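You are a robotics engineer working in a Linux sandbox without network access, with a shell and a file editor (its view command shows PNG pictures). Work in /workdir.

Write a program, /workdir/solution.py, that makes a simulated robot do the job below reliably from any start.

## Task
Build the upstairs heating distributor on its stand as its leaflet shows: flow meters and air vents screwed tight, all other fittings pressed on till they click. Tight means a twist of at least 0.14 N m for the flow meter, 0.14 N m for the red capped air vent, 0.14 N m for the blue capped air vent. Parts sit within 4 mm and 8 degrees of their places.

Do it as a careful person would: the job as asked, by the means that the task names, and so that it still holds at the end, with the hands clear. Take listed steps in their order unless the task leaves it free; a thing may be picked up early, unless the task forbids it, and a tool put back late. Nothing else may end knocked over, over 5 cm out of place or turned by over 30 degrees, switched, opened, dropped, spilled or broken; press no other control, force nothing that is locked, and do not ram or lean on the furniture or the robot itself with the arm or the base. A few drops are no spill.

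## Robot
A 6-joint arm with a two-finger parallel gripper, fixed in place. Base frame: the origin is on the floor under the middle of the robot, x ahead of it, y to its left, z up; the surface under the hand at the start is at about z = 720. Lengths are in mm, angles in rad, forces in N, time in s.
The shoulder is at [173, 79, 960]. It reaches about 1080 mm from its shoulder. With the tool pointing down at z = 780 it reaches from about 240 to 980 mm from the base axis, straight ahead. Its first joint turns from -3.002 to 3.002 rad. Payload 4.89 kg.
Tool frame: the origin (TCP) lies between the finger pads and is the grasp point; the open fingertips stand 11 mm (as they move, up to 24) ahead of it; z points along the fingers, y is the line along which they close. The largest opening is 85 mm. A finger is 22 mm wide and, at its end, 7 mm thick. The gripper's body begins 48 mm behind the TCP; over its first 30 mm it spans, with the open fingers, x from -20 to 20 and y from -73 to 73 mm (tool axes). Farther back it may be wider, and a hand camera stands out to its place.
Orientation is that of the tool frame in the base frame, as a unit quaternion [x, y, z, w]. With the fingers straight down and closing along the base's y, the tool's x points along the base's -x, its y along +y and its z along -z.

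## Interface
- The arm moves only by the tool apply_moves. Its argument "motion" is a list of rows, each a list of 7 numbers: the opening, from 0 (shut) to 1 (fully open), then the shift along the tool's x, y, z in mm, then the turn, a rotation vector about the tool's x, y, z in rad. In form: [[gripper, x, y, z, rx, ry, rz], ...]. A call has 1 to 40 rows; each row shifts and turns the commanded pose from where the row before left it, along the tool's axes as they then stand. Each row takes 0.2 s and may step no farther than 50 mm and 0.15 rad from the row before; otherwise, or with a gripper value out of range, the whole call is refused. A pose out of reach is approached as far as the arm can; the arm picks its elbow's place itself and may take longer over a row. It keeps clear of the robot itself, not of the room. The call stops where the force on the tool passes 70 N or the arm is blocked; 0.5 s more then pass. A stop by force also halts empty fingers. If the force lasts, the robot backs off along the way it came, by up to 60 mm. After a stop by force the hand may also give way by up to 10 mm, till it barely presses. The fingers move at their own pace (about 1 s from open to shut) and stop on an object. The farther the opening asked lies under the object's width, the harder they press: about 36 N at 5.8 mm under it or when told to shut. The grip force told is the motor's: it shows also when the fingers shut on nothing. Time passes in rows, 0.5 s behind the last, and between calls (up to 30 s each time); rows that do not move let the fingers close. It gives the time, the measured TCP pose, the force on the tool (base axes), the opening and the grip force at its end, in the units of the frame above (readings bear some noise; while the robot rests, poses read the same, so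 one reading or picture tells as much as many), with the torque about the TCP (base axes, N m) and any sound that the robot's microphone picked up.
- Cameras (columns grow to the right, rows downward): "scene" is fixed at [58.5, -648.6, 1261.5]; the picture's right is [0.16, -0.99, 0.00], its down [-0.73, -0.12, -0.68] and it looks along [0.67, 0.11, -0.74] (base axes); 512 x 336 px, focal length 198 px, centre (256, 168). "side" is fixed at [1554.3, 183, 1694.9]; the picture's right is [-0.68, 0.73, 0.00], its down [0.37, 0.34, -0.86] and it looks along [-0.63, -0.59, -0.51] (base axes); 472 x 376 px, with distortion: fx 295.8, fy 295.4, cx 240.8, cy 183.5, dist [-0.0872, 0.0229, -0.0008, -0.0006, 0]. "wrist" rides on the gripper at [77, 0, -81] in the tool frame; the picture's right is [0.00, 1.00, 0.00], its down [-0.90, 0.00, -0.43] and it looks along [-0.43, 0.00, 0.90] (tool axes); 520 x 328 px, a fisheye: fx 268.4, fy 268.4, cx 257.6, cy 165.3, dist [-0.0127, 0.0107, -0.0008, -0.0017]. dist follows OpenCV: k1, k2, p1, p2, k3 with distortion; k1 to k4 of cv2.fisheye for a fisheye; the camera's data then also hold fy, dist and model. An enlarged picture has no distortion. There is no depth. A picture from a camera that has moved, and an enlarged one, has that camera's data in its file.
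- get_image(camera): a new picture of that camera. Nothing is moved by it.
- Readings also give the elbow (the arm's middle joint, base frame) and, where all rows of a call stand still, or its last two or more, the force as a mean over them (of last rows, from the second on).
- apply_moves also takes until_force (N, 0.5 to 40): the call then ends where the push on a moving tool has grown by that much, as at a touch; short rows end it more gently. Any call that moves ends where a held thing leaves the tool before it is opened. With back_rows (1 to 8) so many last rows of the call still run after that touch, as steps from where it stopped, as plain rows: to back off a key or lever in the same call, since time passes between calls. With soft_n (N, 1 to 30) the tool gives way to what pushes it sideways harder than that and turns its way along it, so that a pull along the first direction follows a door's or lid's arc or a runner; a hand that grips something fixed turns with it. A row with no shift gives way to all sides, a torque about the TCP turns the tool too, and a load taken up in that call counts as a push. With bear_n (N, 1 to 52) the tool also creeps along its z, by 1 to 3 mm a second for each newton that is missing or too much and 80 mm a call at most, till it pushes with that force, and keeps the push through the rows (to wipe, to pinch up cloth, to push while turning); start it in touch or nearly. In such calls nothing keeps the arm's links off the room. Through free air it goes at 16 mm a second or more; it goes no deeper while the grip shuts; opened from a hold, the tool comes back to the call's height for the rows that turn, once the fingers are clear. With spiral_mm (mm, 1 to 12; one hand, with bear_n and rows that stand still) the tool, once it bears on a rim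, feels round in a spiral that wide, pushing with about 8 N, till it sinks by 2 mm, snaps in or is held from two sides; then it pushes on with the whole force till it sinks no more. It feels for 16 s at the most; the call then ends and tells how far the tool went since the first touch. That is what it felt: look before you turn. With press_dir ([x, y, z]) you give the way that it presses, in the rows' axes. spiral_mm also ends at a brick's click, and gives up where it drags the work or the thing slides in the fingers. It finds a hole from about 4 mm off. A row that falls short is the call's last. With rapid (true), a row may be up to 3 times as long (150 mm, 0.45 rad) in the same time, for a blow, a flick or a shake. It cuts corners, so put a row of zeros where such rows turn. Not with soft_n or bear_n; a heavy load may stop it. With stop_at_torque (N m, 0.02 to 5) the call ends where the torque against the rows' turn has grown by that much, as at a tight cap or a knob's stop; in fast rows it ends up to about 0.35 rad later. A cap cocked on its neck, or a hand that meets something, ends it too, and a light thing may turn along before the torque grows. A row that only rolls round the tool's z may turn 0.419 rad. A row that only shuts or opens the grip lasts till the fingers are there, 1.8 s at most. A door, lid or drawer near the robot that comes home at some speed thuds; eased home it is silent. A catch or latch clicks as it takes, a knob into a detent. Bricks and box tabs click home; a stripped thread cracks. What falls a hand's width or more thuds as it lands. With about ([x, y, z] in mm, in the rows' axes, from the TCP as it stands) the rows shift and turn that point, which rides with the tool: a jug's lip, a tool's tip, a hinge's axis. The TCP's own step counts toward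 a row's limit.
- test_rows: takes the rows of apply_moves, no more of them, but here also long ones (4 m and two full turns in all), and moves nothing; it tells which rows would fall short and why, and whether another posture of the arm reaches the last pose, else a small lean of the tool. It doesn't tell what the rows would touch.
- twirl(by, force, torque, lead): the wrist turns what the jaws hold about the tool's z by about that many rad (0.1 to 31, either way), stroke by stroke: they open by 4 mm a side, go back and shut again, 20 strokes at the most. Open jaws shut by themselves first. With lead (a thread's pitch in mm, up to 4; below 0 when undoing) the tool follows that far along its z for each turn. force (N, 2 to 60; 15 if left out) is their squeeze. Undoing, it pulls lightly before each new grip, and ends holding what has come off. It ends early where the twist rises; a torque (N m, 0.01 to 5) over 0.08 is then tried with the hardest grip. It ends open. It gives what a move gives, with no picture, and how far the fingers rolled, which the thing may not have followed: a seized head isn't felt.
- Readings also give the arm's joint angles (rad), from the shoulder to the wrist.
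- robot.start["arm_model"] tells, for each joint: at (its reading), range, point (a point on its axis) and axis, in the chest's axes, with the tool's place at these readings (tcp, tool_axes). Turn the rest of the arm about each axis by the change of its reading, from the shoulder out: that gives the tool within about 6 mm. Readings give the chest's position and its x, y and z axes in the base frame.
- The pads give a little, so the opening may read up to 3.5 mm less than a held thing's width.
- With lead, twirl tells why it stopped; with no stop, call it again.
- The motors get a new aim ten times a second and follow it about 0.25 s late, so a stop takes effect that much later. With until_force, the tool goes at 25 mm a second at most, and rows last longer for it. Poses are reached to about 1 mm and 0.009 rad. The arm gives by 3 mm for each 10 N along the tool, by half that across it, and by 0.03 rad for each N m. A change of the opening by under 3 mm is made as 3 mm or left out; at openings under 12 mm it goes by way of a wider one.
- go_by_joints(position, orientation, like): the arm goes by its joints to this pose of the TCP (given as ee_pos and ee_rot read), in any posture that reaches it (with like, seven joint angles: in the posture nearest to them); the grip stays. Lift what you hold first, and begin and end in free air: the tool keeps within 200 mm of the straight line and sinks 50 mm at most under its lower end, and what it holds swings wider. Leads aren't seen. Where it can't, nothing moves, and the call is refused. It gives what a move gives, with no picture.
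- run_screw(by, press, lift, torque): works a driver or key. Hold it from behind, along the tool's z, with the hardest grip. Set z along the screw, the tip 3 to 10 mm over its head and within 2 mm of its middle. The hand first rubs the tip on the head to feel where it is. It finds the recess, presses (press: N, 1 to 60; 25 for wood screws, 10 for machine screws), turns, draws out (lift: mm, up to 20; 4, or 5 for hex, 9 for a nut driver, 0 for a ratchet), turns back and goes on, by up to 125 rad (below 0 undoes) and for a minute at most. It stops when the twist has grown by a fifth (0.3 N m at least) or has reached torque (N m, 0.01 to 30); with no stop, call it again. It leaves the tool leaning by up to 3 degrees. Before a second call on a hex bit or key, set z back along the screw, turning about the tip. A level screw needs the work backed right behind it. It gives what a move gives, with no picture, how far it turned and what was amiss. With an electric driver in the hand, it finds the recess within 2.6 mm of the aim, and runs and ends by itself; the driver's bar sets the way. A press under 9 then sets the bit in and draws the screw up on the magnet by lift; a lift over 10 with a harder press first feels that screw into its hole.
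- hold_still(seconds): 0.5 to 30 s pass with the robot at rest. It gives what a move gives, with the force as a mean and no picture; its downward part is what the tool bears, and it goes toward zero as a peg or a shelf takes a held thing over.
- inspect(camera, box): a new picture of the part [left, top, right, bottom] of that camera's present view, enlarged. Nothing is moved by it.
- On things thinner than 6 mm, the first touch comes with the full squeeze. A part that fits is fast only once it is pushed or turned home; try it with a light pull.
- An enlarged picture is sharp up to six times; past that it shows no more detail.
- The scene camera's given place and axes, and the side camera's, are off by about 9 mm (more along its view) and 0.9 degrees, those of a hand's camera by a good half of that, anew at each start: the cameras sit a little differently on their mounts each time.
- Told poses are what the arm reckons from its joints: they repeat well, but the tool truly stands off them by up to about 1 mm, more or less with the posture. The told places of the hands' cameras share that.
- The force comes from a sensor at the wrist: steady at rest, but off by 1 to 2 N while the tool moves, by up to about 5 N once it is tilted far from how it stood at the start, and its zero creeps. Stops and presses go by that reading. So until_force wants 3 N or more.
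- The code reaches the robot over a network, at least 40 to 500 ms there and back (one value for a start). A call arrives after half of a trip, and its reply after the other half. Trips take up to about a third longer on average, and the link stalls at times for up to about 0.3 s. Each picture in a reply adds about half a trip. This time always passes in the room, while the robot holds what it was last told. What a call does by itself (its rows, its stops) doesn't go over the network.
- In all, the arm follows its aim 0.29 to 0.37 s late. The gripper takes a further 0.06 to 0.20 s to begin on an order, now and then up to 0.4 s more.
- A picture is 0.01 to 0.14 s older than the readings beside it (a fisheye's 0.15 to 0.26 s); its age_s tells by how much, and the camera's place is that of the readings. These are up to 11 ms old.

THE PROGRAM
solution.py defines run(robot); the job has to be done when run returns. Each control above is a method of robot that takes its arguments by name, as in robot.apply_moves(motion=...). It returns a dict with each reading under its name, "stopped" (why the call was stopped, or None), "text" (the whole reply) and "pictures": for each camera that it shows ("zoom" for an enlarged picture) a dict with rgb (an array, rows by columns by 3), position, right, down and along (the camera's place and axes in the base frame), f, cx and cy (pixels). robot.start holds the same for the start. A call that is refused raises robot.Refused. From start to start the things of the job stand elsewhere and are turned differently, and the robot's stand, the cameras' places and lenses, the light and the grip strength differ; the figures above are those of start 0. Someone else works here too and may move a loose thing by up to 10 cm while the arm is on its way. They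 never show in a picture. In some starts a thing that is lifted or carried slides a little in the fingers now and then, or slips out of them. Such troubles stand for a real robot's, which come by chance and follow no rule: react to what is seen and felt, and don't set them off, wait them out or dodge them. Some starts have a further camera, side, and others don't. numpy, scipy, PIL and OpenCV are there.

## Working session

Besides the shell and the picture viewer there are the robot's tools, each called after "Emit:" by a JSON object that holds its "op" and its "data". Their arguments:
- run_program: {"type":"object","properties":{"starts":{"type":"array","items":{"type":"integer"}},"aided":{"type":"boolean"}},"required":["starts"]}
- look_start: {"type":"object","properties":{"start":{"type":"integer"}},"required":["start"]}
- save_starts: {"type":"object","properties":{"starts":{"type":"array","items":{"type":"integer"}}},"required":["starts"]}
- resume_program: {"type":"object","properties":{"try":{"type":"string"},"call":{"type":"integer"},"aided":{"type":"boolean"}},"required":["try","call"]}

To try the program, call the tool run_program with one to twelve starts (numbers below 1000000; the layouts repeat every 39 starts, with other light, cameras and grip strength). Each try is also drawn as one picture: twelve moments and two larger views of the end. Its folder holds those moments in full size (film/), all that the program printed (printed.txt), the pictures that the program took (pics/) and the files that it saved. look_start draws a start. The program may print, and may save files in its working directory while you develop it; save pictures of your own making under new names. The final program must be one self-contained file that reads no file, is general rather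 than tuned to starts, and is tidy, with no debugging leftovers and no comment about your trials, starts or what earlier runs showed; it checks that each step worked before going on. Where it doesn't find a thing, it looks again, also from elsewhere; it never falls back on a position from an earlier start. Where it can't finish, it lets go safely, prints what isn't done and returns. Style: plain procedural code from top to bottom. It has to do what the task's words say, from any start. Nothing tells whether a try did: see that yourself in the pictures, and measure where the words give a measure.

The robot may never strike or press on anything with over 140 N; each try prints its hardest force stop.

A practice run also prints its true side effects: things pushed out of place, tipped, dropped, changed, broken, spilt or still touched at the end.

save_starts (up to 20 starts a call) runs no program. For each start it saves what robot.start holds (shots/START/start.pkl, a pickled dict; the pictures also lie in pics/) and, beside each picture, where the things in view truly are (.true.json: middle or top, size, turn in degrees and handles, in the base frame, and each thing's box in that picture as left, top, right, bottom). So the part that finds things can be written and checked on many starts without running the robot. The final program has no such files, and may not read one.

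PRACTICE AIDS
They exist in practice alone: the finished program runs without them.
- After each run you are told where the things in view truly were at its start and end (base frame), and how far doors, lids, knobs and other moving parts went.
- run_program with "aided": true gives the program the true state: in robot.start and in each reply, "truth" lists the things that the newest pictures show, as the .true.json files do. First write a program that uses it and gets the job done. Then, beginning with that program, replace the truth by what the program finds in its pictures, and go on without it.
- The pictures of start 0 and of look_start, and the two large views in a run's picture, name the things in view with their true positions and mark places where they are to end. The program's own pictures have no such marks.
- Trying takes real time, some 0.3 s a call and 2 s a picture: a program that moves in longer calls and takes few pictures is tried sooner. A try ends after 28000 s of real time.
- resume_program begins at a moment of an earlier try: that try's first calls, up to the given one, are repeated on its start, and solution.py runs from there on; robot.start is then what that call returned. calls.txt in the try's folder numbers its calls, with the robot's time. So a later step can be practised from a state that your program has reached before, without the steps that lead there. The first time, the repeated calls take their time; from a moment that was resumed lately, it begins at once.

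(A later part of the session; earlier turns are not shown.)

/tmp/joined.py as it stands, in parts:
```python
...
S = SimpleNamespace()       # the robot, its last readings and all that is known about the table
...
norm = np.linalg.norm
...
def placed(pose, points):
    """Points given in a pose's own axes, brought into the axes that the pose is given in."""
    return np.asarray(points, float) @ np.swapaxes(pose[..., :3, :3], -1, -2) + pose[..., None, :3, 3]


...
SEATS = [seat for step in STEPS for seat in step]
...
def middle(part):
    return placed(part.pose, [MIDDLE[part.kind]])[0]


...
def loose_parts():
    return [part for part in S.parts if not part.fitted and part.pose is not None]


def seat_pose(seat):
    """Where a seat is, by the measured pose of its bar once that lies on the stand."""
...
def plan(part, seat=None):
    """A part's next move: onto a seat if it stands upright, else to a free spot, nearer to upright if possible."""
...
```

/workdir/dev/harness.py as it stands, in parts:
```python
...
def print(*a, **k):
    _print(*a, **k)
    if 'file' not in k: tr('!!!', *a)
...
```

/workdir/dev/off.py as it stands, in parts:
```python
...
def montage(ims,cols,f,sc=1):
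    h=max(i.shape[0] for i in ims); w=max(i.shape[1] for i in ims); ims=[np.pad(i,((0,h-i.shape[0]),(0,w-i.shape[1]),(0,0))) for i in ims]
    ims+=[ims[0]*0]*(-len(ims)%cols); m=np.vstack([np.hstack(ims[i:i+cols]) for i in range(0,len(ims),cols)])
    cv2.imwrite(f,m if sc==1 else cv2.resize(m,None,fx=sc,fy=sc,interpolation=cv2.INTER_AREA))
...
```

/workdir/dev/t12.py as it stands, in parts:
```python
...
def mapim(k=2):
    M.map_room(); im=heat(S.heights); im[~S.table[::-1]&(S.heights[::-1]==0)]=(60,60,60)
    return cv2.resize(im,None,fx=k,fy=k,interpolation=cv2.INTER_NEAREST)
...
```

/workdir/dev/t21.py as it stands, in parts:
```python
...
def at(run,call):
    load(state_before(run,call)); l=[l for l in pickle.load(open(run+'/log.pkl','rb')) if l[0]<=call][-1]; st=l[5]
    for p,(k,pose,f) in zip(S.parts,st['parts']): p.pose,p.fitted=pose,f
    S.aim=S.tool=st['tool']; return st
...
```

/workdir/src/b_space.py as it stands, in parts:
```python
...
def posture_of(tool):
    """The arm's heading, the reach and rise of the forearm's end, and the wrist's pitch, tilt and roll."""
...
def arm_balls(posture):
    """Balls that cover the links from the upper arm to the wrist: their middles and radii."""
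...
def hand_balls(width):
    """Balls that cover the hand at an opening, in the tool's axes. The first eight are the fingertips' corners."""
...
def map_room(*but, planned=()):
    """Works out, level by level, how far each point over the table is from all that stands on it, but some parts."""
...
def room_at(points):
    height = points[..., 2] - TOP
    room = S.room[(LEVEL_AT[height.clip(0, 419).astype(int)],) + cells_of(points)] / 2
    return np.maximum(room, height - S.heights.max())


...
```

```bash
cd /workdir; cat src/f_find.py; cat dev/harness.py; cat dev/t21.py dev/t20.py dev/t12.py dev/t13.py dev/tv.py
```

```text
# ------------------------------------------------------------------------------------------------ finding things

ON_SEAT = .25       # the least match of a fitting that stands on its seat


def rise():
    """Lifts the hand high over the table."""
    posture = posture_of(S.aim)
    posture[2] += max(0, TOP + 480 - S.aim[2, 3])
    posture[1] = min(posture[1], np.sqrt(800 ** 2 - posture[2] ** 2))
    sweep(tool_at(posture))


def find_stand():
    """Looks down for the stand, first where the hand is, then from over other parts of the table that it has seen."""
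    facing, seen = np.arctan2(*(S.aim[:3, 3] - SHOULDER)[1::-1]), []
    for share, reach in ((.5, 600), (.25, 600), (.75, 600), (.5, 600), (.3, 800), (.7, 800), (.5, 800)):
        below, S.tint = frame(*SHOULDER[:2], TOP, facing), None
        view = view_from(*placed(below, [(560, 0, 600), (reach, 0, 0)]), facing + np.pi, 225)
        S.stand = spot_stand(view)
        if S.stand is not None:
            return
        plane = plane_under(view)
        x, y, _ = (plane[bare_table(view, plane)] - SHOULDER).T
        seen += list(np.arctan2(y, x)[abs(np.hypot(x, y) - 660) < 120])
        facing = np.quantile(seen or [facing], share)
    raise RuntimeError('the stand is nowhere to be seen')


def scan():
    """Two rows of overlapping views of the whole table, and some of the stand."""
    stations = [((x, -110, 500), (x, -110, 0), -90, 170) for x in range(-420, 481, 150)]
    stations += [((x, 170, 520), (x, 170, 0), 90, 190) for x in range(480, -421, -150)]
    stations += [((x, y, 440), (-20, -70, 20), heading, 135)
                 for x, y, heading in ((-150, -70, 90), (0, 60, 45), (150, -70, 0), (0, -200, 45), (-60, -40, 180))]
    yaw = np.arctan2(S.stand[1, 0], S.stand[0, 0])
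    rise()
    return [view_from(*placed(S.stand, [eye, target]), yaw + heading * DEG, half)
            for eye, target, heading, half in stations]


def spot_missing(views, wary=False):
    """Gives poses to the missing parts that the views show, and takes their outlines off the map of clutter."""
    missing = [part for part in S.parts if part.pose is None]
    for part in missing:
        if family(part.kind) == 'bar':
            part.pose = spot_bar(part.kind, views)
    strangers = spot_fittings(views, wary)
    for part in missing:
        if part.pose is not None:
            near = (gap_to(height_map(solids_of(SHAPES[part.kind], part.pose)) > 0) < 12) & (S.clutter < 75)
            if family(part.kind) == 'bar':
                offsets = abs(placed(inv(levelled(part.pose)), S.grid)[..., :2] - (-35, 0))
                rests, near = ((offsets < size).all(-1) & (S.clutter < 75) for size in ((220, 45), (45, 40)))
                S.clutter[rests] = S.clutter[rests].clip(0, 20)
            S.clutter[near] = 0
            S.bare |= near & S.table
    without_specks = cv2.morphologyEx(S.clutter, cv2.MORPH_OPEN, np.ones((5, 5), np.uint8))
    S.clutter = np.where(S.clutter < 70, without_specks, S.clutter)
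    return strangers


def survey():
    rise()
    find_stand()
    views = scan()
    if calibrate(views) > 1.5:
        raise RuntimeError('the views do not agree with each other')
    S.stand = fit([evidence(view, STAND, S.stand, [], 25) for view in views[-5:]], STAND, S.stand, 2, .1)[0]
    lay_grid()
    map_clutter(views)
    map_leaflets()
    S.refuted = 3 * spot_missing(views)
    S.rests = [bar.pose for bar in S.parts[:2] if bar.pose is not None]
    S.surveyed = True


def search(part):
    """Looks for a missing part: round the place where it was last seen, from several sides, then all over the table."""
    if part.last_seen is not None:
        ground, views, part.last_seen = np.r_[part.last_seen[:2], TOP + 20], [], None
        for distance, slant, turn in ((380, 0, 0), (330, 25, 90), (300, 25, 90), (260, 38, 90)):
            views.append(look_at(ground, distance, 165, S.aim @ frame(yaw=turn * DEG), slant))
            if len(views) > 1:
                spot_missing(views, True)
            if part.pose is not None:
                return
        for seat in SEATS[2:]:
            if seat[0] == part.kind and not is_filled(seat) and norm((seat_pose(seat)[:3, 3] - ground)[:2]) < 40:
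                pose, match = match_on_seat(part, seat_pose(seat), views)
                if match > ON_SEAT:
                    part.pose = pose
                    return
    spot_missing(scan())


def refute(part):
    """Gives up what was believed about a part's pose. It will be looked for from there."""
    part.pose, part.last_seen = None, middle(part)
    S.refuted.append(part.last_seen)


def recheck(part, like):
    """Looks closely at a loose part and corrects its pose. Gives the view, or None if the part isn't there."""
    rough, part.last_seen, bar = part.pose, middle(part), family(part.kind) == 'bar'
    view = look_at(placed(rough, [(0, 0, 34)])[0], 240, 165, like) if bar else look_at(middle(part), 200, 120, like)
    if bar:
        pose, match = fit_bar(part.kind, rough, [view], (0, 1, 5))
        seen = match > .2
    elif part.last_seen[2] > TOP + 50:
        pose, match = match_on_seat(part, rough, [view])
        seen = match > ON_SEAT
    else:
        match = match_part(part.kind, placed(rough, [anchor_of(part.kind)])[0], [view], known_solids(part),
                           np.arccos(rough[2, 2].clip(-1, 1)))
        pose, seen = match.pose, match.trust > 2.4 and norm(middle(match) - middle(part)) < 45
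    if not seen:
        refute(part)
        S.setbacks.append(view.tool)
        return None
    part.pose = along_needle(part.kind, pose, [view])
    return view


def confirm(part, views):
    """Refines a part's pose with a last view from over it. Raises if that doesn't show it."""
    shape = SHAPES[part.kind]
    if family(part.kind) == 'bar':
        pose = fit_bar(part.kind, part.pose, views, (0, 1, 2, 4, 5))[0]
        match = fit_bar(part.kind, pose, views[-1:], ())[1]
    else:
        patches = [evidence(view, shape, part.pose, known_solids(part), 15) for view in views]
        pose = fit(patches, shape, part.pose, .7, .1)[0]
        match = quality(patches[-1:], shape, pose)[0]
    if match < -.15:
        raise RuntimeError(f'the {part.kind} is no longer where it was')
    part.pose = along_needle(part.kind, pose, views)


def measure_bar(bar, seat):
    """Measures the pose of a bar on the stand, and tells whether it lies right down in its cradles."""
    point = placed(seat, [(0, 0, 34)])[0]
    views = [look_at(point, 220, 150, S.stand @ frame(yaw=yaw) @ DOWN) for yaw in (np.pi / 2, -np.pi / 2)]
    bar.pose, match = fit_bar(bar.kind, seat, views, (0, 1, 2, 4, 5))
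    off = inv(seat) @ bar.pose
    if match < .2:
        bar.pose, bar.last_seen = None, point
    elif (abs(off[:3, 3]) < 4.5).all() and abs(off[2, 0]) < 2 * DEG:
        bar.pose = fit_bar(bar.kind, seat, views, (0, 1, 5))[0]
        return True
    return False


# ===== dev harness
import pickle, base64, zlib, os, sys, traceback
np.set_printoptions(precision=1, suppress=True, linewidth=200)
LOG = []; TRACE = open('trace.txt', 'w')
def tr(*a): print(*a, file=TRACE, flush=True)
PLAIN = ('hardest press of base, trunk or arm so far','stops so far','t','ee_pos','ee_rot','ft_force','torque','width','finger_force','joint angles','elbow','chest position','chest axes','mean force',"joints allow a turn about the tool's z of")
class Spy:
    def __init__(s, robot): s.r, s.start, s.Refused, s.n = robot, robot.start, robot.Refused, OPT.get('call', 0)
    def __getattr__(s, name):
        def call(**kw):
            r = getattr(s.r, name)(**kw); s.n += 1
            who = [f.name for f in traceback.extract_stack()[:-1] if f.name not in ('follow','move_freely','call','run','_run','assemble','fill_seat','carry_out','wrapped','persist','<lambda>','advance','move_part') and f.filename.endswith('solution.py')]
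            who = '/'.join(who[-3:])
            if 'truth' in r: S.truth = r['truth']
            if name == 'inspect':
                p = r['pictures']['zoom']
                state = dict(tool=S.tool, width=S.width, held=S.held and S.held.kind, hold=getattr(S, 'hold', None), fix=S.mount_fix, tint=S.tint, stand=getattr(S, 'stand', None), parts=[(q.kind, q.pose, q.fitted) for q in S.parts])
                LOG.append((s.n, who, {k: v for k, v in p.items() if k != 'rgb'}, cv2.imencode('.png', np.ascontiguousarray(p['rgb'], np.uint8))[1], r.get('truth'), state))
                tr(s.n, who, 'picture', truth_of(S.held.kind, S.tool @ S.hold, True) if S.held else '')
            elif 't' in r:
                extra = ['STOP' if 'changed by as much' in l else l[:260] for l in r['text'].split('\n') if l.split(':')[0] not in PLAIN and l]
                tr(s.n, who, len(kw.get('motion', [])), {k: v for k, v in kw.items() if k not in ('motion', 'press_dir')} or '', 't', r['t'], r['ee_pos'], 'F', r['ft_force'], 'T', r['torque'], 'w', r['width'], *extra)
            return r
        return call
NAMES = {'clip':'saddle clip','meter':'flow meter','red vent':'red capped air vent','blue vent':'blue capped air vent','actuator':'valve actuator','red dial':'red dial thermometer','blue dial':'blue dial thermometer'}
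def truth_of(kind, pose, tool=False):
    c = placed(pose, [MIDDLE[kind]])[0]
    tt = [x for x in getattr(S, 'truth', []) if x['name'] == NAMES.get(kind, kind) or ('handle' in kind and 'handle' in x['name'] and kind.split()[0] in x['name'])]
    if not tt: return f'{kind}: no truth'
    x = min(tt, key=lambda x: norm(c - x['centre'])); e = x['centre'] - c
    ax = pose[:3, 2] if abs(pose[2, 2]) < .7 else pose[:3, 0]
    return f"{kind}: truth-belief {e @ S.tool[:3, :3] if tool else e} yaw {x['yaw']} vs {np.degrees(np.arctan2(ax[1], ax[0])):.0f} tilt {x['tilt']} vs {np.degrees(np.arccos(pose[2, 2].clip(-1, 1))):.0f}"
def wrap(name, after=None, before=None):
    f = globals()[name]
    def wrapped(*a, **k):
        if before: before(*a)
        r = f(*a, **k)
        if after: after(r, *a)
        return r
    globals()[name] = wrapped
def state():
    d = {k: v for k, v in vars(S).items() if k not in ('robot', 'room', 'heights', 'grid', 'leaflets', 'reply', 'truth', 'filled', 'views')}
    d['clutter'] = S.clutter.round().astype(np.uint16)
    return zlib.compress(pickle.dumps(d))
def checkpoint(*a): open(f'state_{S.robot.n:04d}.bin', 'wb').write(state()); tr('=== checkpoint', S.robot.n, a[0][0] if a else '', 'cpu', round(time.process_time()), 'wall', round(time.time() - T0))
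wrap('fill_seat', before=checkpoint)
wrap('recheck', after=lambda r, part, *a: tr('   recheck', r is not None, truth_of(part.kind, part.pose) if part.pose is not None else None))
wrap('measure_bar', after=lambda r, bar, seat: bar.pose is not None and tr('   bar', r, (inv(S.stand) @ bar.pose)[:3, 3], truth_of(bar.kind, bar.pose)))
wrap('search', after=lambda r, part: tr('!!! search', part.kind, part.pose is not None and (placed(inv(S.stand), [middle(part)])[0], truth_of(part.kind, part.pose))))
wrap('draw_in', before=checkpoint)
wrap('push', before=lambda p, k: tr('--- push', p.kind, 'c', round(k.cost, 1), k.length, k.way @ S.stand[:3, :3], 'toolz', (inv(S.stand) @ k.start)[:3, 2], placed(inv(S.stand), [middle(p)])[0], round(distance_out(middle(p))), 'axis', (inv(S.stand) @ p.pose)[:3, 2]), after=lambda r, p, most: p.pose is None and tr('--- raked to', placed(inv(S.stand), [p.last_seen])[0]))
wrap('lower', after=lambda r, *a: tr('   above', round(r, 1)))
wrap('carry_out', before=lambda m, view: tr('--- move', m.part.kind, 'final' if m.final else 'to spot', 'cost', round(m.cost, 1), 'w', m.grasp.width, m.grasp.spare, 'swing', round(m.grasp.swing / DEG), 'from', placed(inv(S.stand), [middle(m.part)])[0], 'to', (inv(S.stand) @ m.goal)[:3, 3]))
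_print = print
def print(*a, **k):
    _print(*a, **k)
    if 'file' not in k: tr('!!!', *a)
_run = run; T0 = time.time()
def run(robot):
    spy = Spy(robot)
    try:
        if 'state' in OPT:
            d = pickle.loads(zlib.decompress(base64.b64decode(OPT['state']))); S.refuted, S.upsets, S.rests = [], 0, [d['stand'] @ frame(0, y, 12) for y in (-150, -213)]; vars(S).update(d); S.robot = spy; [vars(p).setdefault('misses', 0) for p in S.parts]
            keep, stand = S.clutter.astype(np.float32), S.stand; S.stand = S.map_pose @ frame(650, 450); lay_grid(); S.clutter, S.stand = keep, stand; map_leaflets()
            note(robot.start, S.aim)
            exec(OPT.get('code', 'assemble()'), globals())
        else:
            exec(OPT.get('pre', ''), globals())
            _run(spy)
    except (Exception, SystemExit):
        print(traceback.format_exc()[-900:])
    finally:
        pickle.dump(LOG, open('log.pkl', 'wb'))
        print('filled', sum(p.fitted for p in S.parts), 't', S.reply['t'], 'cpu', round(time.process_time()), 'wall', round(time.time() - T0))
import sys; sys.path.insert(0,'dev')
from t13 import *
from pv import get
def at(run,call):
    load(state_before(run,call)); l=[l for l in pickle.load(open(run+'/log.pkl','rb')) if l[0]<=call][-1]; st=l[5]
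    for p,(k,pose,f) in zip(S.parts,st['parts']): p.pose,p.fitted=pose,f
    S.aim=S.tool=st['tool']; return st
def explain(start,goal,width,ld):
    ends=M.posture_of(np.array([start,goal])); print(ends)
    for lift in (None,0,30,60,100,150,210,280,360):
        chain=ends
        if lift is not None:
            raised=ends.copy(); raised[:,2]=min(ends[:,2].max()+lift,520); raised[:,1]=np.minimum(raised[:,1],np.sqrt(808**2-raised[:,2]**2)); chain=np.array([ends[0],*raised,ends[1]])
        poses=np.concatenate([[start],M.in_steps(chain,12,.07)]); gaps=M.clearance(poses,width,ld)
        away=[np.linalg.norm(poses[:,:3,3]-poses[e,:3,3],axis=1) for e in (0,-1)]
        wanted=np.minimum(18,np.minimum(gaps[0]+away[0]/5,gaps[-1]+away[1]/5)-3); i=(gaps-np.minimum(wanted,3)).argmin()
        print(lift,gaps[0],gaps[-1],i,len(poses),gaps[i],wanted[i].round(),M.posture_of(poses[i]),M.placed(np.linalg.inv(S.stand),[poses[i,:3,3]]))
if __name__=='__main__':
  for run,call,kind,where,seat in (('runs/031_start84',545,'actuator',(270,81),15),('runs/031_start92',47,'clip',(-49,154),None)):
    at(run,call); p=min((p for p in M.loose_parts() if p.kind==kind),key=lambda p:np.linalg.norm(sp(M.middle(p))-where))
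    m=M.plan(p,M.seat_pose(M.SEATS[seat]) if seat else None); print(m.cost,m.grasp.swing/M.DEG,sp(m.goal[:3,3]))
    start=M.backed_off(p.pose@m.grasp.pose,60); S.held,S.hold=p,np.linalg.inv(m.grasp.held); M.map_room(); goal=M.backed_off(m.goal@m.grasp.held,30)
    explain(start,goal,m.grasp.width,M.placed(S.hold,M.load_points(kind)))
# the arm model's gaps for logged poses with and without contact
import sys; sys.path.insert(0,'dev')
from t13 import *
for run in sorted(glob.glob('runs/03[01]_start*')):
    fs=sorted(glob.glob(run+'/state_*.bin'))
    if not fs: continue
    load(fs[0]); S.parts=[]; M.map_room(); out=[]
    log={l[0]:l[5]['tool'] for l in pickle.load(open(run+'/log.pkl','rb'))}; rot=None; lines=[l for l in open(run+'/trace.txt') if l[0].isdigit()]
    for i,l in enumerate(lines):
        n=int(l.split()[0]); tool=None
        if n in log: tool=log[n]; rot=tool if 'take' in l else None; l=lines[i-1]
        elif rot is not None and 'take/lower' in l: tool=rot.copy(); tool[:3,3]=eval(re.search(r' t [\d.]+ (\[.*?\])',l)[1])
        if tool is None: continue
        c,r=M.arm_balls(M.posture_of(tool)); g=M.room_at(c)-r
        if 'leant' in l or g.min()<6: out.append(f"{n}{'*' if 'leant' in l else ''}:{g.min():.0f}@{g.argmin()}")
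    if out: print(run[5:],*out)
# picture of a layout's map with the reach of lying meters
import sys; sys.path.insert(0,'dev')
from t6 import *
def seat_bars():
    for p,seat in zip(S.parts[:2],M.SEATS):
        q=M.placed(np.linalg.inv(p.pose),S.grid); S.clutter[(abs(q[...,1])<32)&(q[...,0]>-260)&(q[...,0]<195)&(abs(abs(q[...,0])-102)>14)&(S.clutter<70)]=0
        k=(abs(q[...,:2]-(-35,0))<(220,45)).all(-1)&(S.clutter<75); S.clutter[k]=S.clutter[k].clip(0,20)
        p.pose=M.seat_pose(seat); p.fitted=True
def mapim(k=2):
    M.map_room(); im=heat(S.heights); im[~S.table[::-1]&(S.heights[::-1]==0)]=(60,60,60)
    return cv2.resize(im,None,fx=k,fy=k,interpolation=cv2.INTER_NEAREST)
def px(p,k=2):
    c=M.on_map(np.asarray(p,float)); return int(c[0]*k),int((S.grid.shape[0]-c[1])*k)
if __name__=='__main__':
    ims=[]
    for s in sys.argv[1:]:
        load(s); seat_bars(); im=mapim(); parts=S.parts; S.parts=parts[:2]; M.map_room()
        for x in range(-100,450,50):
            for y in range(-280,-120,35):
                c=M.placed(S.stand,[(x,y,0)])[0]
                if M.distance_out(c)<900 or M.distance_out(c)>1040: continue
                for a in np.arange(6)*np.pi/6:
                    p=types.SimpleNamespace(kind='meter',pose=M.resting('meter',c[0],c[1],a,np.pi/2)); g=M.grasps_of(p)
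                    d=np.array([np.cos(a),np.sin(a),0])*14; cost=g[0].cost if g else 99
                    cv2.line(im,px(c-d),px(c+d),(0,255,0) if cost<12 else (0,255,255) if cost<40 else (0,0,255),1)
        for r in (900,950,1000): cv2.circle(im,px(M.SHOULDER),int(r/2.5*2),(255,255,255),1)
        ims.append(im[140:680,120:1000])
    montage(ims,2,'view/a.png')
# where the arm was when it leant on something: t13.py run call ...
import sys; sys.path.insert(0,'dev')
from t12 import *
import glob,re
def state_before(run,call):
    fs=sorted(glob.glob(run+'/state_*.bin')); return ([f for f in fs if int(f[-8:-4])<=call] or fs[:1])[-1]
if __name__=='__main__':
  ims=[]
  for a in sys.argv[1:]:
    r,call=a.split(':'); run='runs/'+r.replace('s','_start'); call=int(call); load(state_before(run,call))
    log=[l for l in pickle.load(open(run+'/log.pkl','rb')) if l[0]<call][-1]; tool=log[5]['tool'].copy()
    line=[l for l in open(run+'/trace.txt') if l.startswith(f'{call} ')][0]; tool[:3,3]=eval(re.search(r' t [\d.]+ (\[.*?\])',line)[1])
    im=mapim(); post=M.posture_of(tool); c,rad=M.arm_balls(post); g=M.room_at(c)-rad; k=np.argsort(g)[:3]
    print(a,'posture',post.round(2),'span %.0f'%M.span_of(post),'gaps',[(int(i),round(g[i],1),M.placed(np.linalg.inv(S.stand),[c[i]])[0].round().tolist()) for i in k],'top',S.heights.max())
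    for p,q in zip(c,rad): cv2.circle(im,px(p),int(q/2.5*2),(255,255,255),1)
    ims.append(im[:420,200:900])
  montage(ims,2,'view/a.png')
# compact trace: tv.py folder [from] [to]
import sys,re
a=int(sys.argv[2]) if len(sys.argv)>2 else 0; b=int(sys.argv[3]) if len(sys.argv)>3 else 1e9; n=0; out=''
for l in open(sys.argv[1]+'/trace.txt'):
    l=re.sub(r' +',' ',l.rstrip()); m=re.match(r'(\d+) (\S+)',l)
    if m: n=int(m[1])
    if not a<=n<=b: continue
    l=re.sub(r' hardest press of base, trunk or arm so far: \d+ N| stops so far: \d+','',l).replace('stopped in row 3: it sank and bears again, or is held from two sides; the commanded pose is now the measured one','SANK').replace('truth-belief ','').replace('[ ','[').replace(' ]',']')
    if l.startswith('==='): out+='\n='+l[14:].split(' cpu')[0]
    elif l.startswith('---'): out+=f'\n  {n} '+re.sub(r' -?[\d.]+\]',']',l[9:]).replace('cost ','c').replace('swing ','sw')
    elif l.startswith('!!!'): out+=f'\n  {n} '+l
    elif l.startswith(' recheck'): out+=(f' | rc{n} '+('' if 'True' in l else 'FALSE ')+(l.split(':')[-1] if 'truth' not in l else '')) if ('False' in l or '-v' in sys.argv) else ''
    elif l.startswith(' above'): out+=' ^'+l[7:]
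    elif l.startswith(' bar'): out+='\n '+l[:4]+l[4:9]+l[l.index('['):].split(' yaw')[0]
    elif m:
        if 'bring/picture' in l and 'no truth' not in l: out+=' | hand'+l.split(':')[-1].replace(' vs ','/')
        if 'take/grip' in l: out+=' w'+l.split(' w ')[1]
        if 'heard' in l: out+=' '+l[l.index('heard'):][:40]
        if 'left' in l.split(' w ')[-1] : out+=f' [{n} {m[2]} LEFT]'
        if 'lead' in l: out+=f'\n     {n} twirl z'+re.search(r'([\d.]+)\] F',l)[1]+l.split(' w ')[1][:230]
        if 'spiral' in l: out+=' spiral'+l.split(' w ')[1].replace('the tool went since the first touch:','')
print(out)
```

```bash
cd /workdir; python dev/tv.py runs/036_start142 235 300; awk '$1>=250 && $1<=276' runs/036_start142/trace.txt | cut -c1-330; cat dev/pv.py dev/t6.py
```

```text
 ^0.3 w29.6 ^6.3
     243 twirl z859.244.3 fingers rolled: 3.002 strokes: 3
     245 twirl z854.844.3 fingers rolled: 15.499 strokes: 7 stopped: the twist at the wrist rose to the torque asked for
= 246 meter
  248 meter to spot c12.4 w 26 16 sw60 from [378. 38.8] to [320. 10.] ^0.1 w26.0
  256 !!! Setback: the arm could not go down. ^0.4
  264 meter to spot c12.6 w 26 16 sw60 from [377.4 36.6] to [370. 40.] ^-0.5 w25.6
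  272 !!! Setback: something was in the way of the arm. ^0.4
  279 meter to spot c12.9 w 26 16 sw60 from [380.2 37.] to [370. 100.] ^0.1 w25.6 ^-0.5
  291 meter final c0.0 w 26 16 sw0 from [371.1 100.] to [-75.2 44.9] ^-0.4 w25.2 ^6.1
     300 twirl z865.338.0 fingers rolled: 3.002 strokes: 3
250 work_on/take/picture picture 
251 work_on/take/sweep 1  t 770.5 [798.7, -54.1, 799.1] F [-0.6, -1.1, 1.8] T [0.03, 0.01, 0.0] w 41.6
252 work_on/take/lower 9 {'until_force': 7} t 773.7 [798.7, -54.0, 748.7] F [-0.7, -1.0, 1.5] T [0.05, -0.03, 0.01] w 41.6
253 work_on/take/grip 1  t 776.0 [798.7, -54.1, 748.8] F [-0.6, -0.8, 1.8] T [0.0, -0.01, 0.0] w 26.0
254 work_on/take/back_off 5  t 777.7 [798.6, -54.0, 808.5] F [-0.4, -1.0, 0.3] T [0.08, -0.02, -0.01] w 26.0
255 set_down/bring/travel 18  t 782.4 [785.8, -101.0, 780.4] F [0.3, -0.6, 0.2] T [0.2, -0.07, -0.03] w 26.0
256 work_on/set_down/lower 12 {'until_force': 4} t 785.8 [786.3, -101.8, 749.3] F [-0.6, -0.5, 2.8] T [0.16, 0.0, -0.05] w 26.0 the wrist leant on something, up to 12 N
257 recover/back_off 5  t 787.6 [785.4, -101.2, 805.5] F [0.2, -0.4, 0.0] T [0.14, -0.05, -0.02] w 26.0 the wrist leant on something, up to 14 N
258 recover 3  t 789.0 [726.4, -97.5, 905.2] F [0.2, -0.3, -0.3] T [0.13, -0.03, -0.02] w 26.0
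259 set_down/bring/travel 17  t 793.2 [798.8, -54.6, 778.9] F [-0.7, -0.7, 0.8] T [0.0, -0.04, -0.01] w 26.0
260 recover/set_down/lower 12 {'until_force': 4} t 796.3 [798.4, -54.4, 749.2] F [0.1, -1.1, 2.4] T [0.03, 0.03, 0.02] w 26.0 STOP
261 set_down/let_go/grip 1  t 797.7 [798.4, -54.4, 749.2] F [-0.3, -0.7, 1.7] T [0.0, 0.03, 0.02] w 36.8
262 set_down/let_go/back_off 5  t 799.5 [797.9, -54.4, 809.3] F [-0.6, -0.7, 1.1] T [0.03, -0.02, -0.05] w 36.8
263 recheck/look_at/travel 4  t 803.4 [795.8, -60.7, 831.6] F [-0.3, -0.9, 0.4] T [0.13, -0.04, 0.0] w 85.3
264 recheck/look_at/picture picture 
265 work_on/take/travel 4  t 806.6 [799.3, -56.2, 808.3] F [-0.5, -1.2, 1.2] T [0.11, 0.0, 0.04] w 42.0
266 work_on/take/picture picture 
267 work_on/take/sweep 1  t 808.3 [799.5, -56.2, 798.5] F [-0.2, -1.3, 1.5] T [0.07, 0.04, 0.04] w 42.0
268 work_on/take/lower 9 {'until_force': 7} t 811.5 [799.3, -55.8, 748.1] F [-0.8, -1.0, 2.0] T [0.0, -0.02, 0.0] w 42.0
269 work_on/take/grip 1  t 813.8 [799.2, -55.7, 748.1] F [-0.9, -0.8, 2.2] T [-0.04, -0.02, -0.02] w 25.6
270 work_on/take/back_off 5  t 815.6 [799.9, -55.5, 808.8] F [-0.5, -1.0, 0.8] T [0.04, -0.01, -0.01] w 25.6
271 set_down/bring/travel 18  t 820.4 [800.1, -45.0, 784.5] F [0.0, -0.9, -0.1] T [0.19, -0.08, -0.04] w 25.6 stopped in row 18: the force on the tool passed its limit at 70 N (the readings are from after the stop); the commanded pose is now the measured one
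272 set_down/bring/travel 4  t 822.1 [784.5, -50.5, 869.3] F [0.2, -0.4, -0.5] T [0.09, -0.01, -0.01] w 25.6
273 recover/back_off 5  t 824.0 [786.1, -52.1, 928.6] F [0.2, -0.6, -0.5] T [0.12, -0.01, -0.03] w 25.6
274 set_down/bring/travel 17  t 828.2 [799.7, -55.9, 777.6] F [-0.4, -0.9, 1.3] T [0.0, 0.02, 0.01] w 25.6
275 recover/set_down/lower 12 {'until_force': 4} t 831.0 [800.0, -56.4, 748.5] F [0.0, -0.8, 2.7] T [-0.04, 0.05, 0.01] w 25.6 STOP
276 set_down/let_go/grip 1  t 832.4 [800.0, -56.4, 748.5] F [-0.5, -0.6, 1.9] T [0.0, 0.04, 0.0] w 35.7
# picture viewer: pv.py folder:call,call ...  [-o overlay] [-p paints] [c=cols] [s=scale]
import sys; sys.path.insert(0,'dev')
from off import *
def get(folder,ns):
    out=[]
    for n,who,p,png,truth,st in pickle.load(open(folder+'/log.pkl','rb')):
        if ns(n,who):
            S.tool,S.width,S.tint,S.mount_fix=st['tool'],st['width'],st['tint'],st['fix']
            v=M.new_view(dict(p,rgb=cv2.imdecode(png,1))); v.n,v.who,v.truth,v.st=n,who,truth,st; out.append(v)
    return out
def restore(v):
    st=v.st; S.mount_fix,S.stand,S.tint,S.tool,S.held=st['fix'],st['stand'],st['tint'],st['tool'],None
    S.parts=[types.SimpleNamespace(kind=k,pose=p,fitted=f) for k,p,f in st['parts']]
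if __name__=='__main__':
    ims=[]; o=dict(a.split('=') for a in sys.argv[1:] if '=' in a)
    for a in sys.argv[1:]:
        if ':' not in a: continue
        f,ns=a.split(':'); ns=[int(x) for x in ns.split(',')]
        for v in get('runs/'+f.replace('s','_start'),lambda n,w:n in ns):
            restore(v); im=v.rgb[...,::-1].copy()
            if '-o' in sys.argv:
                overlay(v,M.known_solids(),im)
                if v.st['held']: overlay(v,M.solids_of(M.SHAPES[v.st['held']],v.tool@v.st['hold']),im,(255,0,255))
            cv2.putText(im,f'{f}:{v.n}',(5,20),0,.7,(255,255,0),2); ims.append(im)
            if '-p' in sys.argv: ims.append(paintim(v))
    montage(ims,int(o.get('c',3)),'view/a.png',float(o.get('s',1)))
# offline planning test on saved survey states: t6.py N...
import sys; sys.path.insert(0,'dev')
from off import *
import zlib
cv2.setNumThreads(1)
def load(s):
    d=pickle.load(open(f'states/{s}.pkl','rb')) if '/' not in s else pickle.loads(zlib.decompress(open(s,'rb').read()))
    S.refuted=[]; S.setbacks=[]; S.rests=[d['stand']@M.frame(0,y,12) for y in(-150,-213)]; S.heard=''; vars(S).update(d); keep,stand=S.clutter.astype(np.float32),S.stand; S.stand=S.map_pose@M.frame(650,450); M.lay_grid(); S.clutter,S.stand=keep,stand; S.held=None; M.map_leaflets(); [vars(p).setdefault('misses',0) for p in S.parts]
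def sp(c): return M.placed(np.linalg.inv(S.stand),[c])[0,:2].round()
class Fake:
    t=0
    def apply_moves(s,motion,**kw):
        T=S.aim.copy()
        for r in motion:
            assert np.linalg.norm(r[1:4])<50 and np.linalg.norm(r[4:])<.15,r
            D=np.eye(4); D[:3,3]=r[1:4]; D[:3,:3]=Rot.from_rotvec(r[4:]).as_matrix(); T=T@D
        s.t+=.2*len(motion)+.7
        return dict(ee_pos=T[:3,3],ee_rot=Rot.from_matrix(T[:3,:3]).as_quat(),width=S.opening+(8 if S.held else 0),stopped=None,text='')
def do(m):
    p,g=m.part,m.grasp; txt=f" {p.kind[:5]}{'>' if not m.final else '='}{m.cost:.0f}"+('' if m.final or m.goal[2,2]>.9 else 'L')
    try:
        M.look_at(M.middle(p),300 if 'bar' in p.kind else 200,100,p.pose@g.pose); S.opening=g.width+g.spare
        M.travel(M.backed_off(p.pose@g.pose,M.STANDOFF)); S.held,S.hold=p,np.linalg.inv(g.held); S.width=g.width; S.opening=g.width-8
        M.travel(M.backed_off(m.goal@g.held,45 if 'bar' in p.kind else 30))
    except RuntimeError as e: txt+=' !!'+str(e)
    if m.final and M.family(p.kind) in M.SCREWED:
        M.map_room(p); c=M.clearance(m.goal@g.pose@M.frame(yaw=M.ALL_ROUND),g.width+14); c=c[c>-90].min()
        if c<-1.5: txt+=f'(twirl {c:.0f})'
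    if 'bar' in p.kind:
        q=M.placed(np.linalg.inv(p.pose),S.grid); S.clutter[(abs(q[...,1])<32)&(q[...,0]>-260)&(q[...,0]<195)&(abs(abs(q[...,0])-102)>14)&(S.clutter<70)]=0
    S.held=None; p.pose=m.goal; p.fitted=m.final; S.aim=S.tool=M.backed_off(m.goal@g.held,M.STANDOFF)
    return txt
def dry():
    S.robot=Fake(); S.opening=85; M.picture=lambda half: None; M.bare_table=lambda v,g: np.zeros(g.shape[:2],bool); out=''; n=0; t=time.time()
    for step in M.STEPS:
        for p in M.loose_parts():
            if M.hemmed_in(p):
                m=M.plan(p); out+=' RESCUE'+(do(m) if m else f' {p.kind} {sp(M.middle(p))} NO PLAN'); n+=1
        for seat in step:
            kind=seat[0]; txt=''; worst=0
            for k in range(5):
                loose=[p for p in M.loose_parts() if p.kind==kind]; moves=[M.plan(p,M.seat_pose(seat)) for p in loose]
                if not any(moves):
                    p=[p for p in S.parts if p.kind==kind and not p.fitted][0]; worst=99
                    txt+=f' {kind} NO PLAN '+str(None if p.pose is None else (sp(M.middle(p)),np.linalg.norm((M.middle(p)-M.SHOULDER)[:2]).round())); p.pose=M.seat_pose(seat); p.fitted=True; break
                m=min(filter(None,moves),key=lambda m:m.cost); txt+=do(m); n+=1; worst=max(worst,m.cost-(0 if m.final else 10 if m.goal[2,2]>.9 else 28))
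                if m.final: break
            if worst>18 or k>2 or '!' in txt or '(' in txt or '-v' in sys.argv: out+=' |'+txt
    print(n,'moves; travel %.0f cpu %.0f'%(S.robot.t,time.time()-t),out,flush=True)
if __name__=='__main__':
    for s in sys.argv[1:]:
        if s[0]!='-': load(s); print(s,end=': '); dry()
```

Emit:
{"op": "look_start", "data": {"start": 142}}

```text
t: 0.0
ee_pos: [440.8, -291.9, 1012.7]
ee_rot: [0.001, 1.0, 0.001, 0.001]
ft_force: [0.0, 0.0, 0.0]
torque: [0.0, 0.0, 0.0]
width: 85.3
finger_force: 0.0
joint angles: [-0.939, -0.023, 0.0, 1.932, 1.909, 1.569, -0.937]
elbow: [60.0, 11.8, 1385.0]
chest position: [-0.1, -0.1, 960.0]
chest axes: [[1.0, 0.0, 0.0], [0.0, 1.0, 0.0], [0.0, 0.0, 1.0]]
pictures: runs/037_start142/pics/000_scene.png, runs/037_start142/pics/000_wrist.png, runs/037_start142/pics/000_side.png
```

```bash
cd /workdir; cat > dev/t30.py <<'E'
import sys; sys.path.insert(0,'dev')
from t21 import *
run='runs/036_start142'; ims=[]
for call,to in ((250,(320,10)),(266,(370,40))):
    at(run,call); S.setbacks=S.setbacks[:0] if call==250 else S.setbacks
    p=min((p for p in M.loose_parts() if p.kind=='meter'),key=lambda p:np.linalg.norm(sp(M.middle(p))-(378,38)))
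    m=M.plan(p,M.seat_pose(M.SEATS[9])); print(m.cost,m.grasp.swing/M.DEG,sp(m.goal[:3,3]))
    # all spins
    im=mapim(); M.map_room(p)
    tool=m.goal@m.grasp.held; print(tool.round(2)); post=M.posture_of(tool); print(post)
    c,rad=M.arm_balls(post); hb=M.hand_balls(26); hc=M.placed(tool,hb[:,:3])
    g=M.room_at(hc)-hb[:,3]; print('hand',[(int(i),round(g[i],1),(hc[i][2]-720).round()) for i in np.argsort(g)[:5]], 'low',[(int(i),round(hc[i][2]-720-hb[i,3])) for i in range(len(hb)-10,len(hb))])
    for q,r in list(zip(c,rad))+list(zip(hc,hb[:,3])): cv2.circle(im,px(q),int(r/2.5*2),(255,255,255),1)
    ims.append(im[:600,500:1120])
montage(ims,2,'view/a.png')
E
python dev/t30.py; ls runs/036_start142 runs/036_start142/film; grep -n "^25[5-7]\|^27[0-2]" runs/036_start142/calls.txt | cut -c1-200
```

```text
12.386198391680152 59.99999999999999 [320.  10.]
[[  -0.25   -0.87   -0.43  785.9 ]
 [  -0.43    0.5    -0.75 -100.91]
 [   0.87    0.     -0.5   750.  ]
 [   0.      0.      0.      1.  ]]
[ -0.06 744.43 -28.11   0.65  -0.89  -0.79]
hand [(6, np.float64(59.0), np.float64(27.0)), (47, np.float64(60.5), np.float64(48.0)), (26, np.float64(61.0), np.float64(26.0)), (10, np.float64(61.5), np.float64(22.0)), (27, np.float64(62.5), np.float64(26.0))] low [(76, 39), (77, 56), (78, 73), (79, 85), (80, 99), (81, 122), (82, 122), (83, 106), (84, 12), (85, 25)]
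12.543380277806126 59.99999999999999 [320.  10.]
[[  -0.25   -0.87   -0.43  785.9 ]
 [  -0.43    0.5    -0.75 -100.91]
 [   0.87    0.     -0.5   750.  ]
 [   0.      0.      0.      1.  ]]
[ -0.06 744.43 -28.11   0.65  -0.89  -0.79]
hand [(6, np.float64(59.0), np.float64(27.0)), (47, np.float64(60.5), np.float64(48.0)), (26, np.float64(61.0), np.float64(26.0)), (10, np.float64(61.5), np.float64(22.0)), (27, np.float64(62.5), np.float64(26.0))] low [(76, 39), (77, 56), (78, 73), (79, 85), (80, 99), (81, 122), (82, 122), (83, 106), (84, 12), (85, 25)]
runs/036_start142:
calls.txt
film
film.png
log.pkl
pics
printed.txt
solution.py
state_0069.bin
state_0085.bin
state_0101.bin
state_0113.bin
state_0125.bin
state_0139.bin
state_0153.bin
state_0167.bin
state_0181.bin
state_0220.bin
state_0246.bin
state_0303.bin
state_0329.bin
state_0355.bin
state_0393.bin
state_0419.bin
state_0445.bin
state_0471.bin
state_0522.bin
state_0564.bin
state_0590.bin
state_0604.bin
trace.txt

runs/036_start142/film:
00_0s.png
01_41s.png
02_109s.png
03_179s.png
04_253s.png
05_361s.png
06_501s.png
07_838s.png
08_1217s.png
09_1567s.png
10_1830s.png
11_2034s.png
255:255 782.4 s apply_moves
256:256 785.8 s apply_moves
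257:257 787.6 s apply_moves
270:270 815.6 s apply_moves
271:271 820.4 s apply_moves
272:272 822.1 s apply_moves
```

View /workdir/view/a.png

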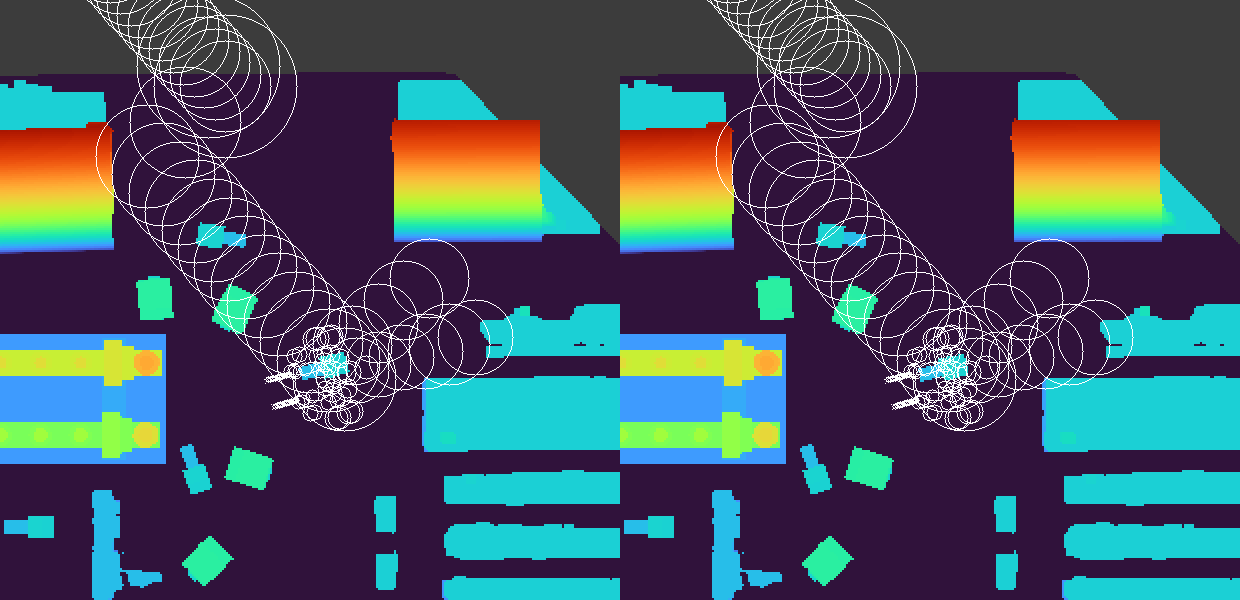

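View /workdir/runs/037_start142/pics/000_side.png

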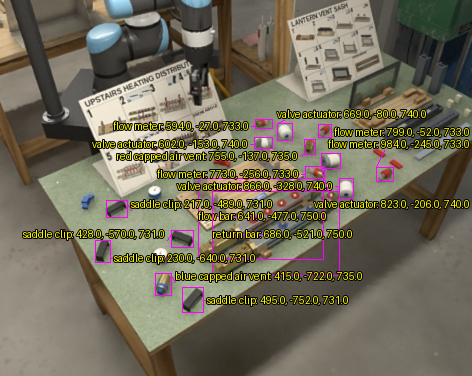

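```bash
cd /workdir; grep picture runs/036_start142/trace.txt | head -22 | cut -c1-60 | tr '\n' ';'; python dev/pv.py 036s142:14,16,18,20,22,248 c=3 s=.55; cat dev/t7.py dev/reg.sh dev/off.py
```

```text
3 find_stand/view_from/picture picture ;6 scan/view_from/picture picture ;8 scan/view_from/picture picture ;10 scan/view_from/picture picture ;12 scan/view_from/picture picture ;15 scan/view_from/picture picture ;17 scan/view_from/picture picture ;19 scan/view_from/picture picture ;21 scan/view_from/picture picture ;23 scan/view_from/picture picture ;25 scan/view_from/picture picture ;27 scan/view_from/picture picture ;29 scan/view_from/picture picture ;31 scan/view_from/picture picture ;33 scan/view_from/picture picture ;35 scan/view_from/picture picture ;37 scan/view_from/picture picture ;39 scan/view_from/picture picture ;41 scan/view_from/picture picture ;43 scan/view_from/picture picture ;45 recheck/look_at/picture picture ;47 work_on/take/picture picture ;# survey vision on logged runs: t7.py folder...   (saves the state for planning tests)
import sys; sys.path.insert(0,'dev')
from off import *
import os
cv2.setNumThreads(1)
def kind_of(name):
    if 'handle' in name: return name.split()[0]+' handle'
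    return NAMES[name]
def survey(folder):
    V=views_of(folder); S.tint=None; S.mount_fix=np.eye(4); S.held=None; S.refuted=[]; S.stand=None; T={}; Q=[]; E=[]
    for v in V:
        v.paints=M.paints_of(v.rgb,v.lens[0,0]/(v.told[2,3]-720))
        if 'find_stand' in v.who and S.stand is None: S.stand=M.spot_stand(v); first=v is V[0]
        if 'scan' in v.who or 'find_stand' in v.who:
            for x in v.truth or []: T[x['name'],tuple(x['centre'])]=x
    T=list(T.values()); V=[v for v in V if 'scan' in v.who][:19]; res=M.calibrate(V)
    S.stand=M.fit([M.evidence(v,M.STAND,S.stand,[],25) for v in V[-5:]],M.STAND,S.stand,2,.1)[0]
    S.parts=[types.SimpleNamespace(kind=k,pose=None,last_seen=None,fitted=False) for st in M.STEPS for k,_,_ in st]
    M.lay_grid(); M.map_clutter(V); M.map_leaflets(); D=[]; mp=M.match_part; M.match_part=lambda *a:(D.append(mp(*a)),D[-1])[1]; t=time.time(); rest=M.spot_missing(V); M.match_part=mp; S.refuted=3*rest; D=[m for m in D if any(p.pose is m.pose for p in S.parts) or any((M.middle(m)==c).all() for c in rest)]
    fb=[x for x in T if x['name']=='flow bar'][0]; e=np.linalg.inv(M.frame(*fb['centre'][:2],720,np.radians(fb['yaw']))@M.frame(34,150))@S.stand
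    sp=lambda c:M.placed(np.linalg.inv(S.stand),[c])[0,:2].round()
    print(folder,first,'calib %.2f'%res,'stand',e[:2,3],'%.2f'%np.degrees(e[1,0]),'base',sp(M.SHOULDER),'t %.0f'%(time.time()-t),len(T))
    for p in S.parts:
        if p.pose is None: print('   MISSING',p.kind); continue
        c=M.middle(p); m=[m for m in D if m.pose is p.pose]; tt=[x for x in T if x['name'] in NAMES and kind_of(x['name'])==p.kind or 'handle' in x['name'] and kind_of(x['name'])==p.kind]
        if not tt: Q.append((p.kind[0]+p.kind.split()[1][0],sp(c).tolist(),round(p.pose[2,2]),round(sum(m[0].quality),2))); continue
        x=min(tt,key=lambda x:np.linalg.norm(c[:2]-x['centre'][:2])); ax=p.pose[:3,2] if x['tilt']>45 else p.pose[:3,0]
        dy=(np.degrees(np.arctan2(ax[1],ax[0]))-x['yaw']+180)%360-180; dy=(dy+90)%180-90 if p.kind=='clip' else 0 if 'dial' in p.kind else dy
        tilt=np.degrees(np.arccos(p.pose[2,2].clip(-1,1)))
        E.append((np.linalg.norm((c-x['centre'])[:2]),abs(dy)))
        if np.linalg.norm(c-x['centre'])>(7 if 'bar' in p.kind else 4.5) or min(abs(dy),abs(abs(dy)-90) if x['tilt']>45 else 99)>9 or abs(tilt-x['tilt'])>10 or (m and sum(m[0].quality)<1.2):
            print(f"   {p.kind:12s} at {sp(c)} err {(c-x['centre']).round(1)} yaw {dy:.0f} tilt {tilt:.0f}/{x['tilt']}",(round(m[0].score),np.array(m[0].quality)) if m else '')
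    for m in D:
        if not any(p.pose is m.pose for p in S.parts) and m.trust>2.3: print('   unused',m.kind,sp(M.middle(m)),round(m.trust,2))
    pickle.dump([(m.kind,sp(M.middle(m)),m.score,m.quality,any(p.pose is m.pose for p in S.parts),m.pose[2,2]) for m in D],open('states/D'+folder.split('start')[-1]+'.pkl','wb'))
    print('   err',np.median(E,0),'min trust',min((round(m.trust,2),m.kind) for m in D if any(p.pose is m.pose for p in S.parts)),'odd',[q for q in Q if q[2]!=('d'==q[0][1])])
    S.aim=S.tool=V[-1].tool; S.truth=T
    os.makedirs('states',exist_ok=True); pickle.dump({k:v for k,v in vars(S).items() if k not in('room','heights','grid')},open('states/'+folder.split('start')[-1]+'.pkl','wb'))
if __name__=='__main__':
    for f in sys.argv[1:]: survey(f)
cd /workdir; (python dev/t7.py runs/022_start{35,37,17,20,21} runs/014_start{1,10,11} runs/017_start{4,6} > /tmp/o1.txt &  python dev/t7.py runs/019_start{0,2,3,8,9,13} runs/014_start5 runs/022_start{29,23,30} > /tmp/o2.txt; wait) 2>&1 | tail -3; cat /tmp/o1.txt /tmp/o2.txt | sed 's/np.float64//g; s/True calib.*//; s/runs.//; s/odd \[\]//; s/err \[[^]]*\] min trust//' | cut -c1-150 | tr '\n' ' ' | sed 's/ 0\([12]\)/\n0\1/g; s/  */ /g'
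# offline helpers: load the source parts as one module
import sys,glob,types,pickle,time,numpy as np,cv2
from scipy.spatial.transform import Rotation as Rot
np.set_printoptions(precision=2,suppress=True,linewidth=200)
M=types.ModuleType('M'); SRC=''.join(open(f).read() for f in sorted(glob.glob('/workdir/src/*.py')))
open('/tmp/joined.py','w').write(SRC); exec(compile(SRC,'/tmp/joined.py','exec'),M.__dict__); S=M.S
NAMES={'saddle clip':'clip','flow meter':'meter','red capped air vent':'red vent','blue capped air vent':'blue vent','valve actuator':'actuator','flow bar':'flow bar','return bar':'return bar','red dial thermometer':'red dial','blue dial thermometer':'blue dial'}
def overlay(view,solids,im=None,col=(0,255,255)):
    im=view.rgb[...,::-1].copy() if im is None else im
    for c,p in solids:
        cv2.polylines(im,[cv2.convexHull(np.round(M.pixels(view,c)*16).clip(-9e4,9e4).astype(np.int32))],True,col,1,cv2.LINE_AA,4)
    return im
PAL=np.array([[0,160,0],[0,0,255],[255,60,0],[0,180,255],[255,255,255],[130,130,130],[120,0,120],[0,0,0]],float)
def paintim(view): return np.clip(view.paints.astype(float)/100@PAL,0,255).astype(np.uint8)
def montage(ims,cols,f,sc=1):
    h=max(i.shape[0] for i in ims); w=max(i.shape[1] for i in ims); ims=[np.pad(i,((0,h-i.shape[0]),(0,w-i.shape[1]),(0,0))) for i in ims]
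    ims+=[ims[0]*0]*(-len(ims)%cols); m=np.vstack([np.hstack(ims[i:i+cols]) for i in range(0,len(ims),cols)])
    cv2.imwrite(f,m if sc==1 else cv2.resize(m,None,fx=sc,fy=sc,interpolation=cv2.INTER_AREA))
def heat(H): return cv2.applyColorMap(np.clip(np.sqrt(H[::-1].clip(0)/300)*255,0,255).astype(np.uint8),cv2.COLORMAP_TURBO)
def views_of(folder):
    "all logged pictures of a run as views, with call number, caller, truth and state"
    out=[]
    for n,who,p,png,truth,st in pickle.load(open(folder+'/log.pkl','rb')):
        S.tool,S.width,S.tint,S.mount_fix=st['tool'],st['width'],st['tint'],st['fix']
        v=M.new_view(dict(p,rgb=cv2.imdecode(png,1))); v.n,v.who,v.truth,v.st=n,who,truth,st; out.append(v)
    return out
```

View /workdir/view/a.png

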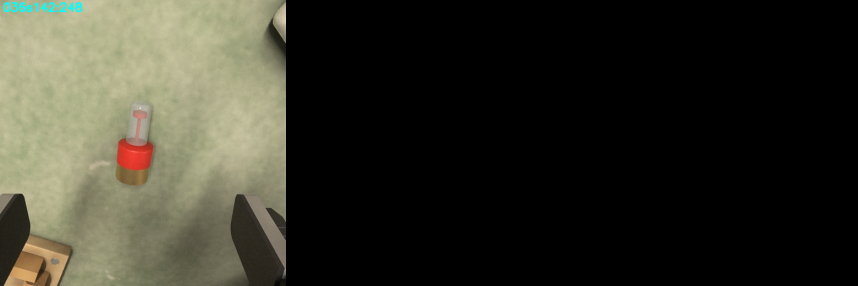

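```bash
cd /workdir; python dev/pv.py 036s142:17,19,21,23 c=2 s=.9
```

```text
(no output)
```

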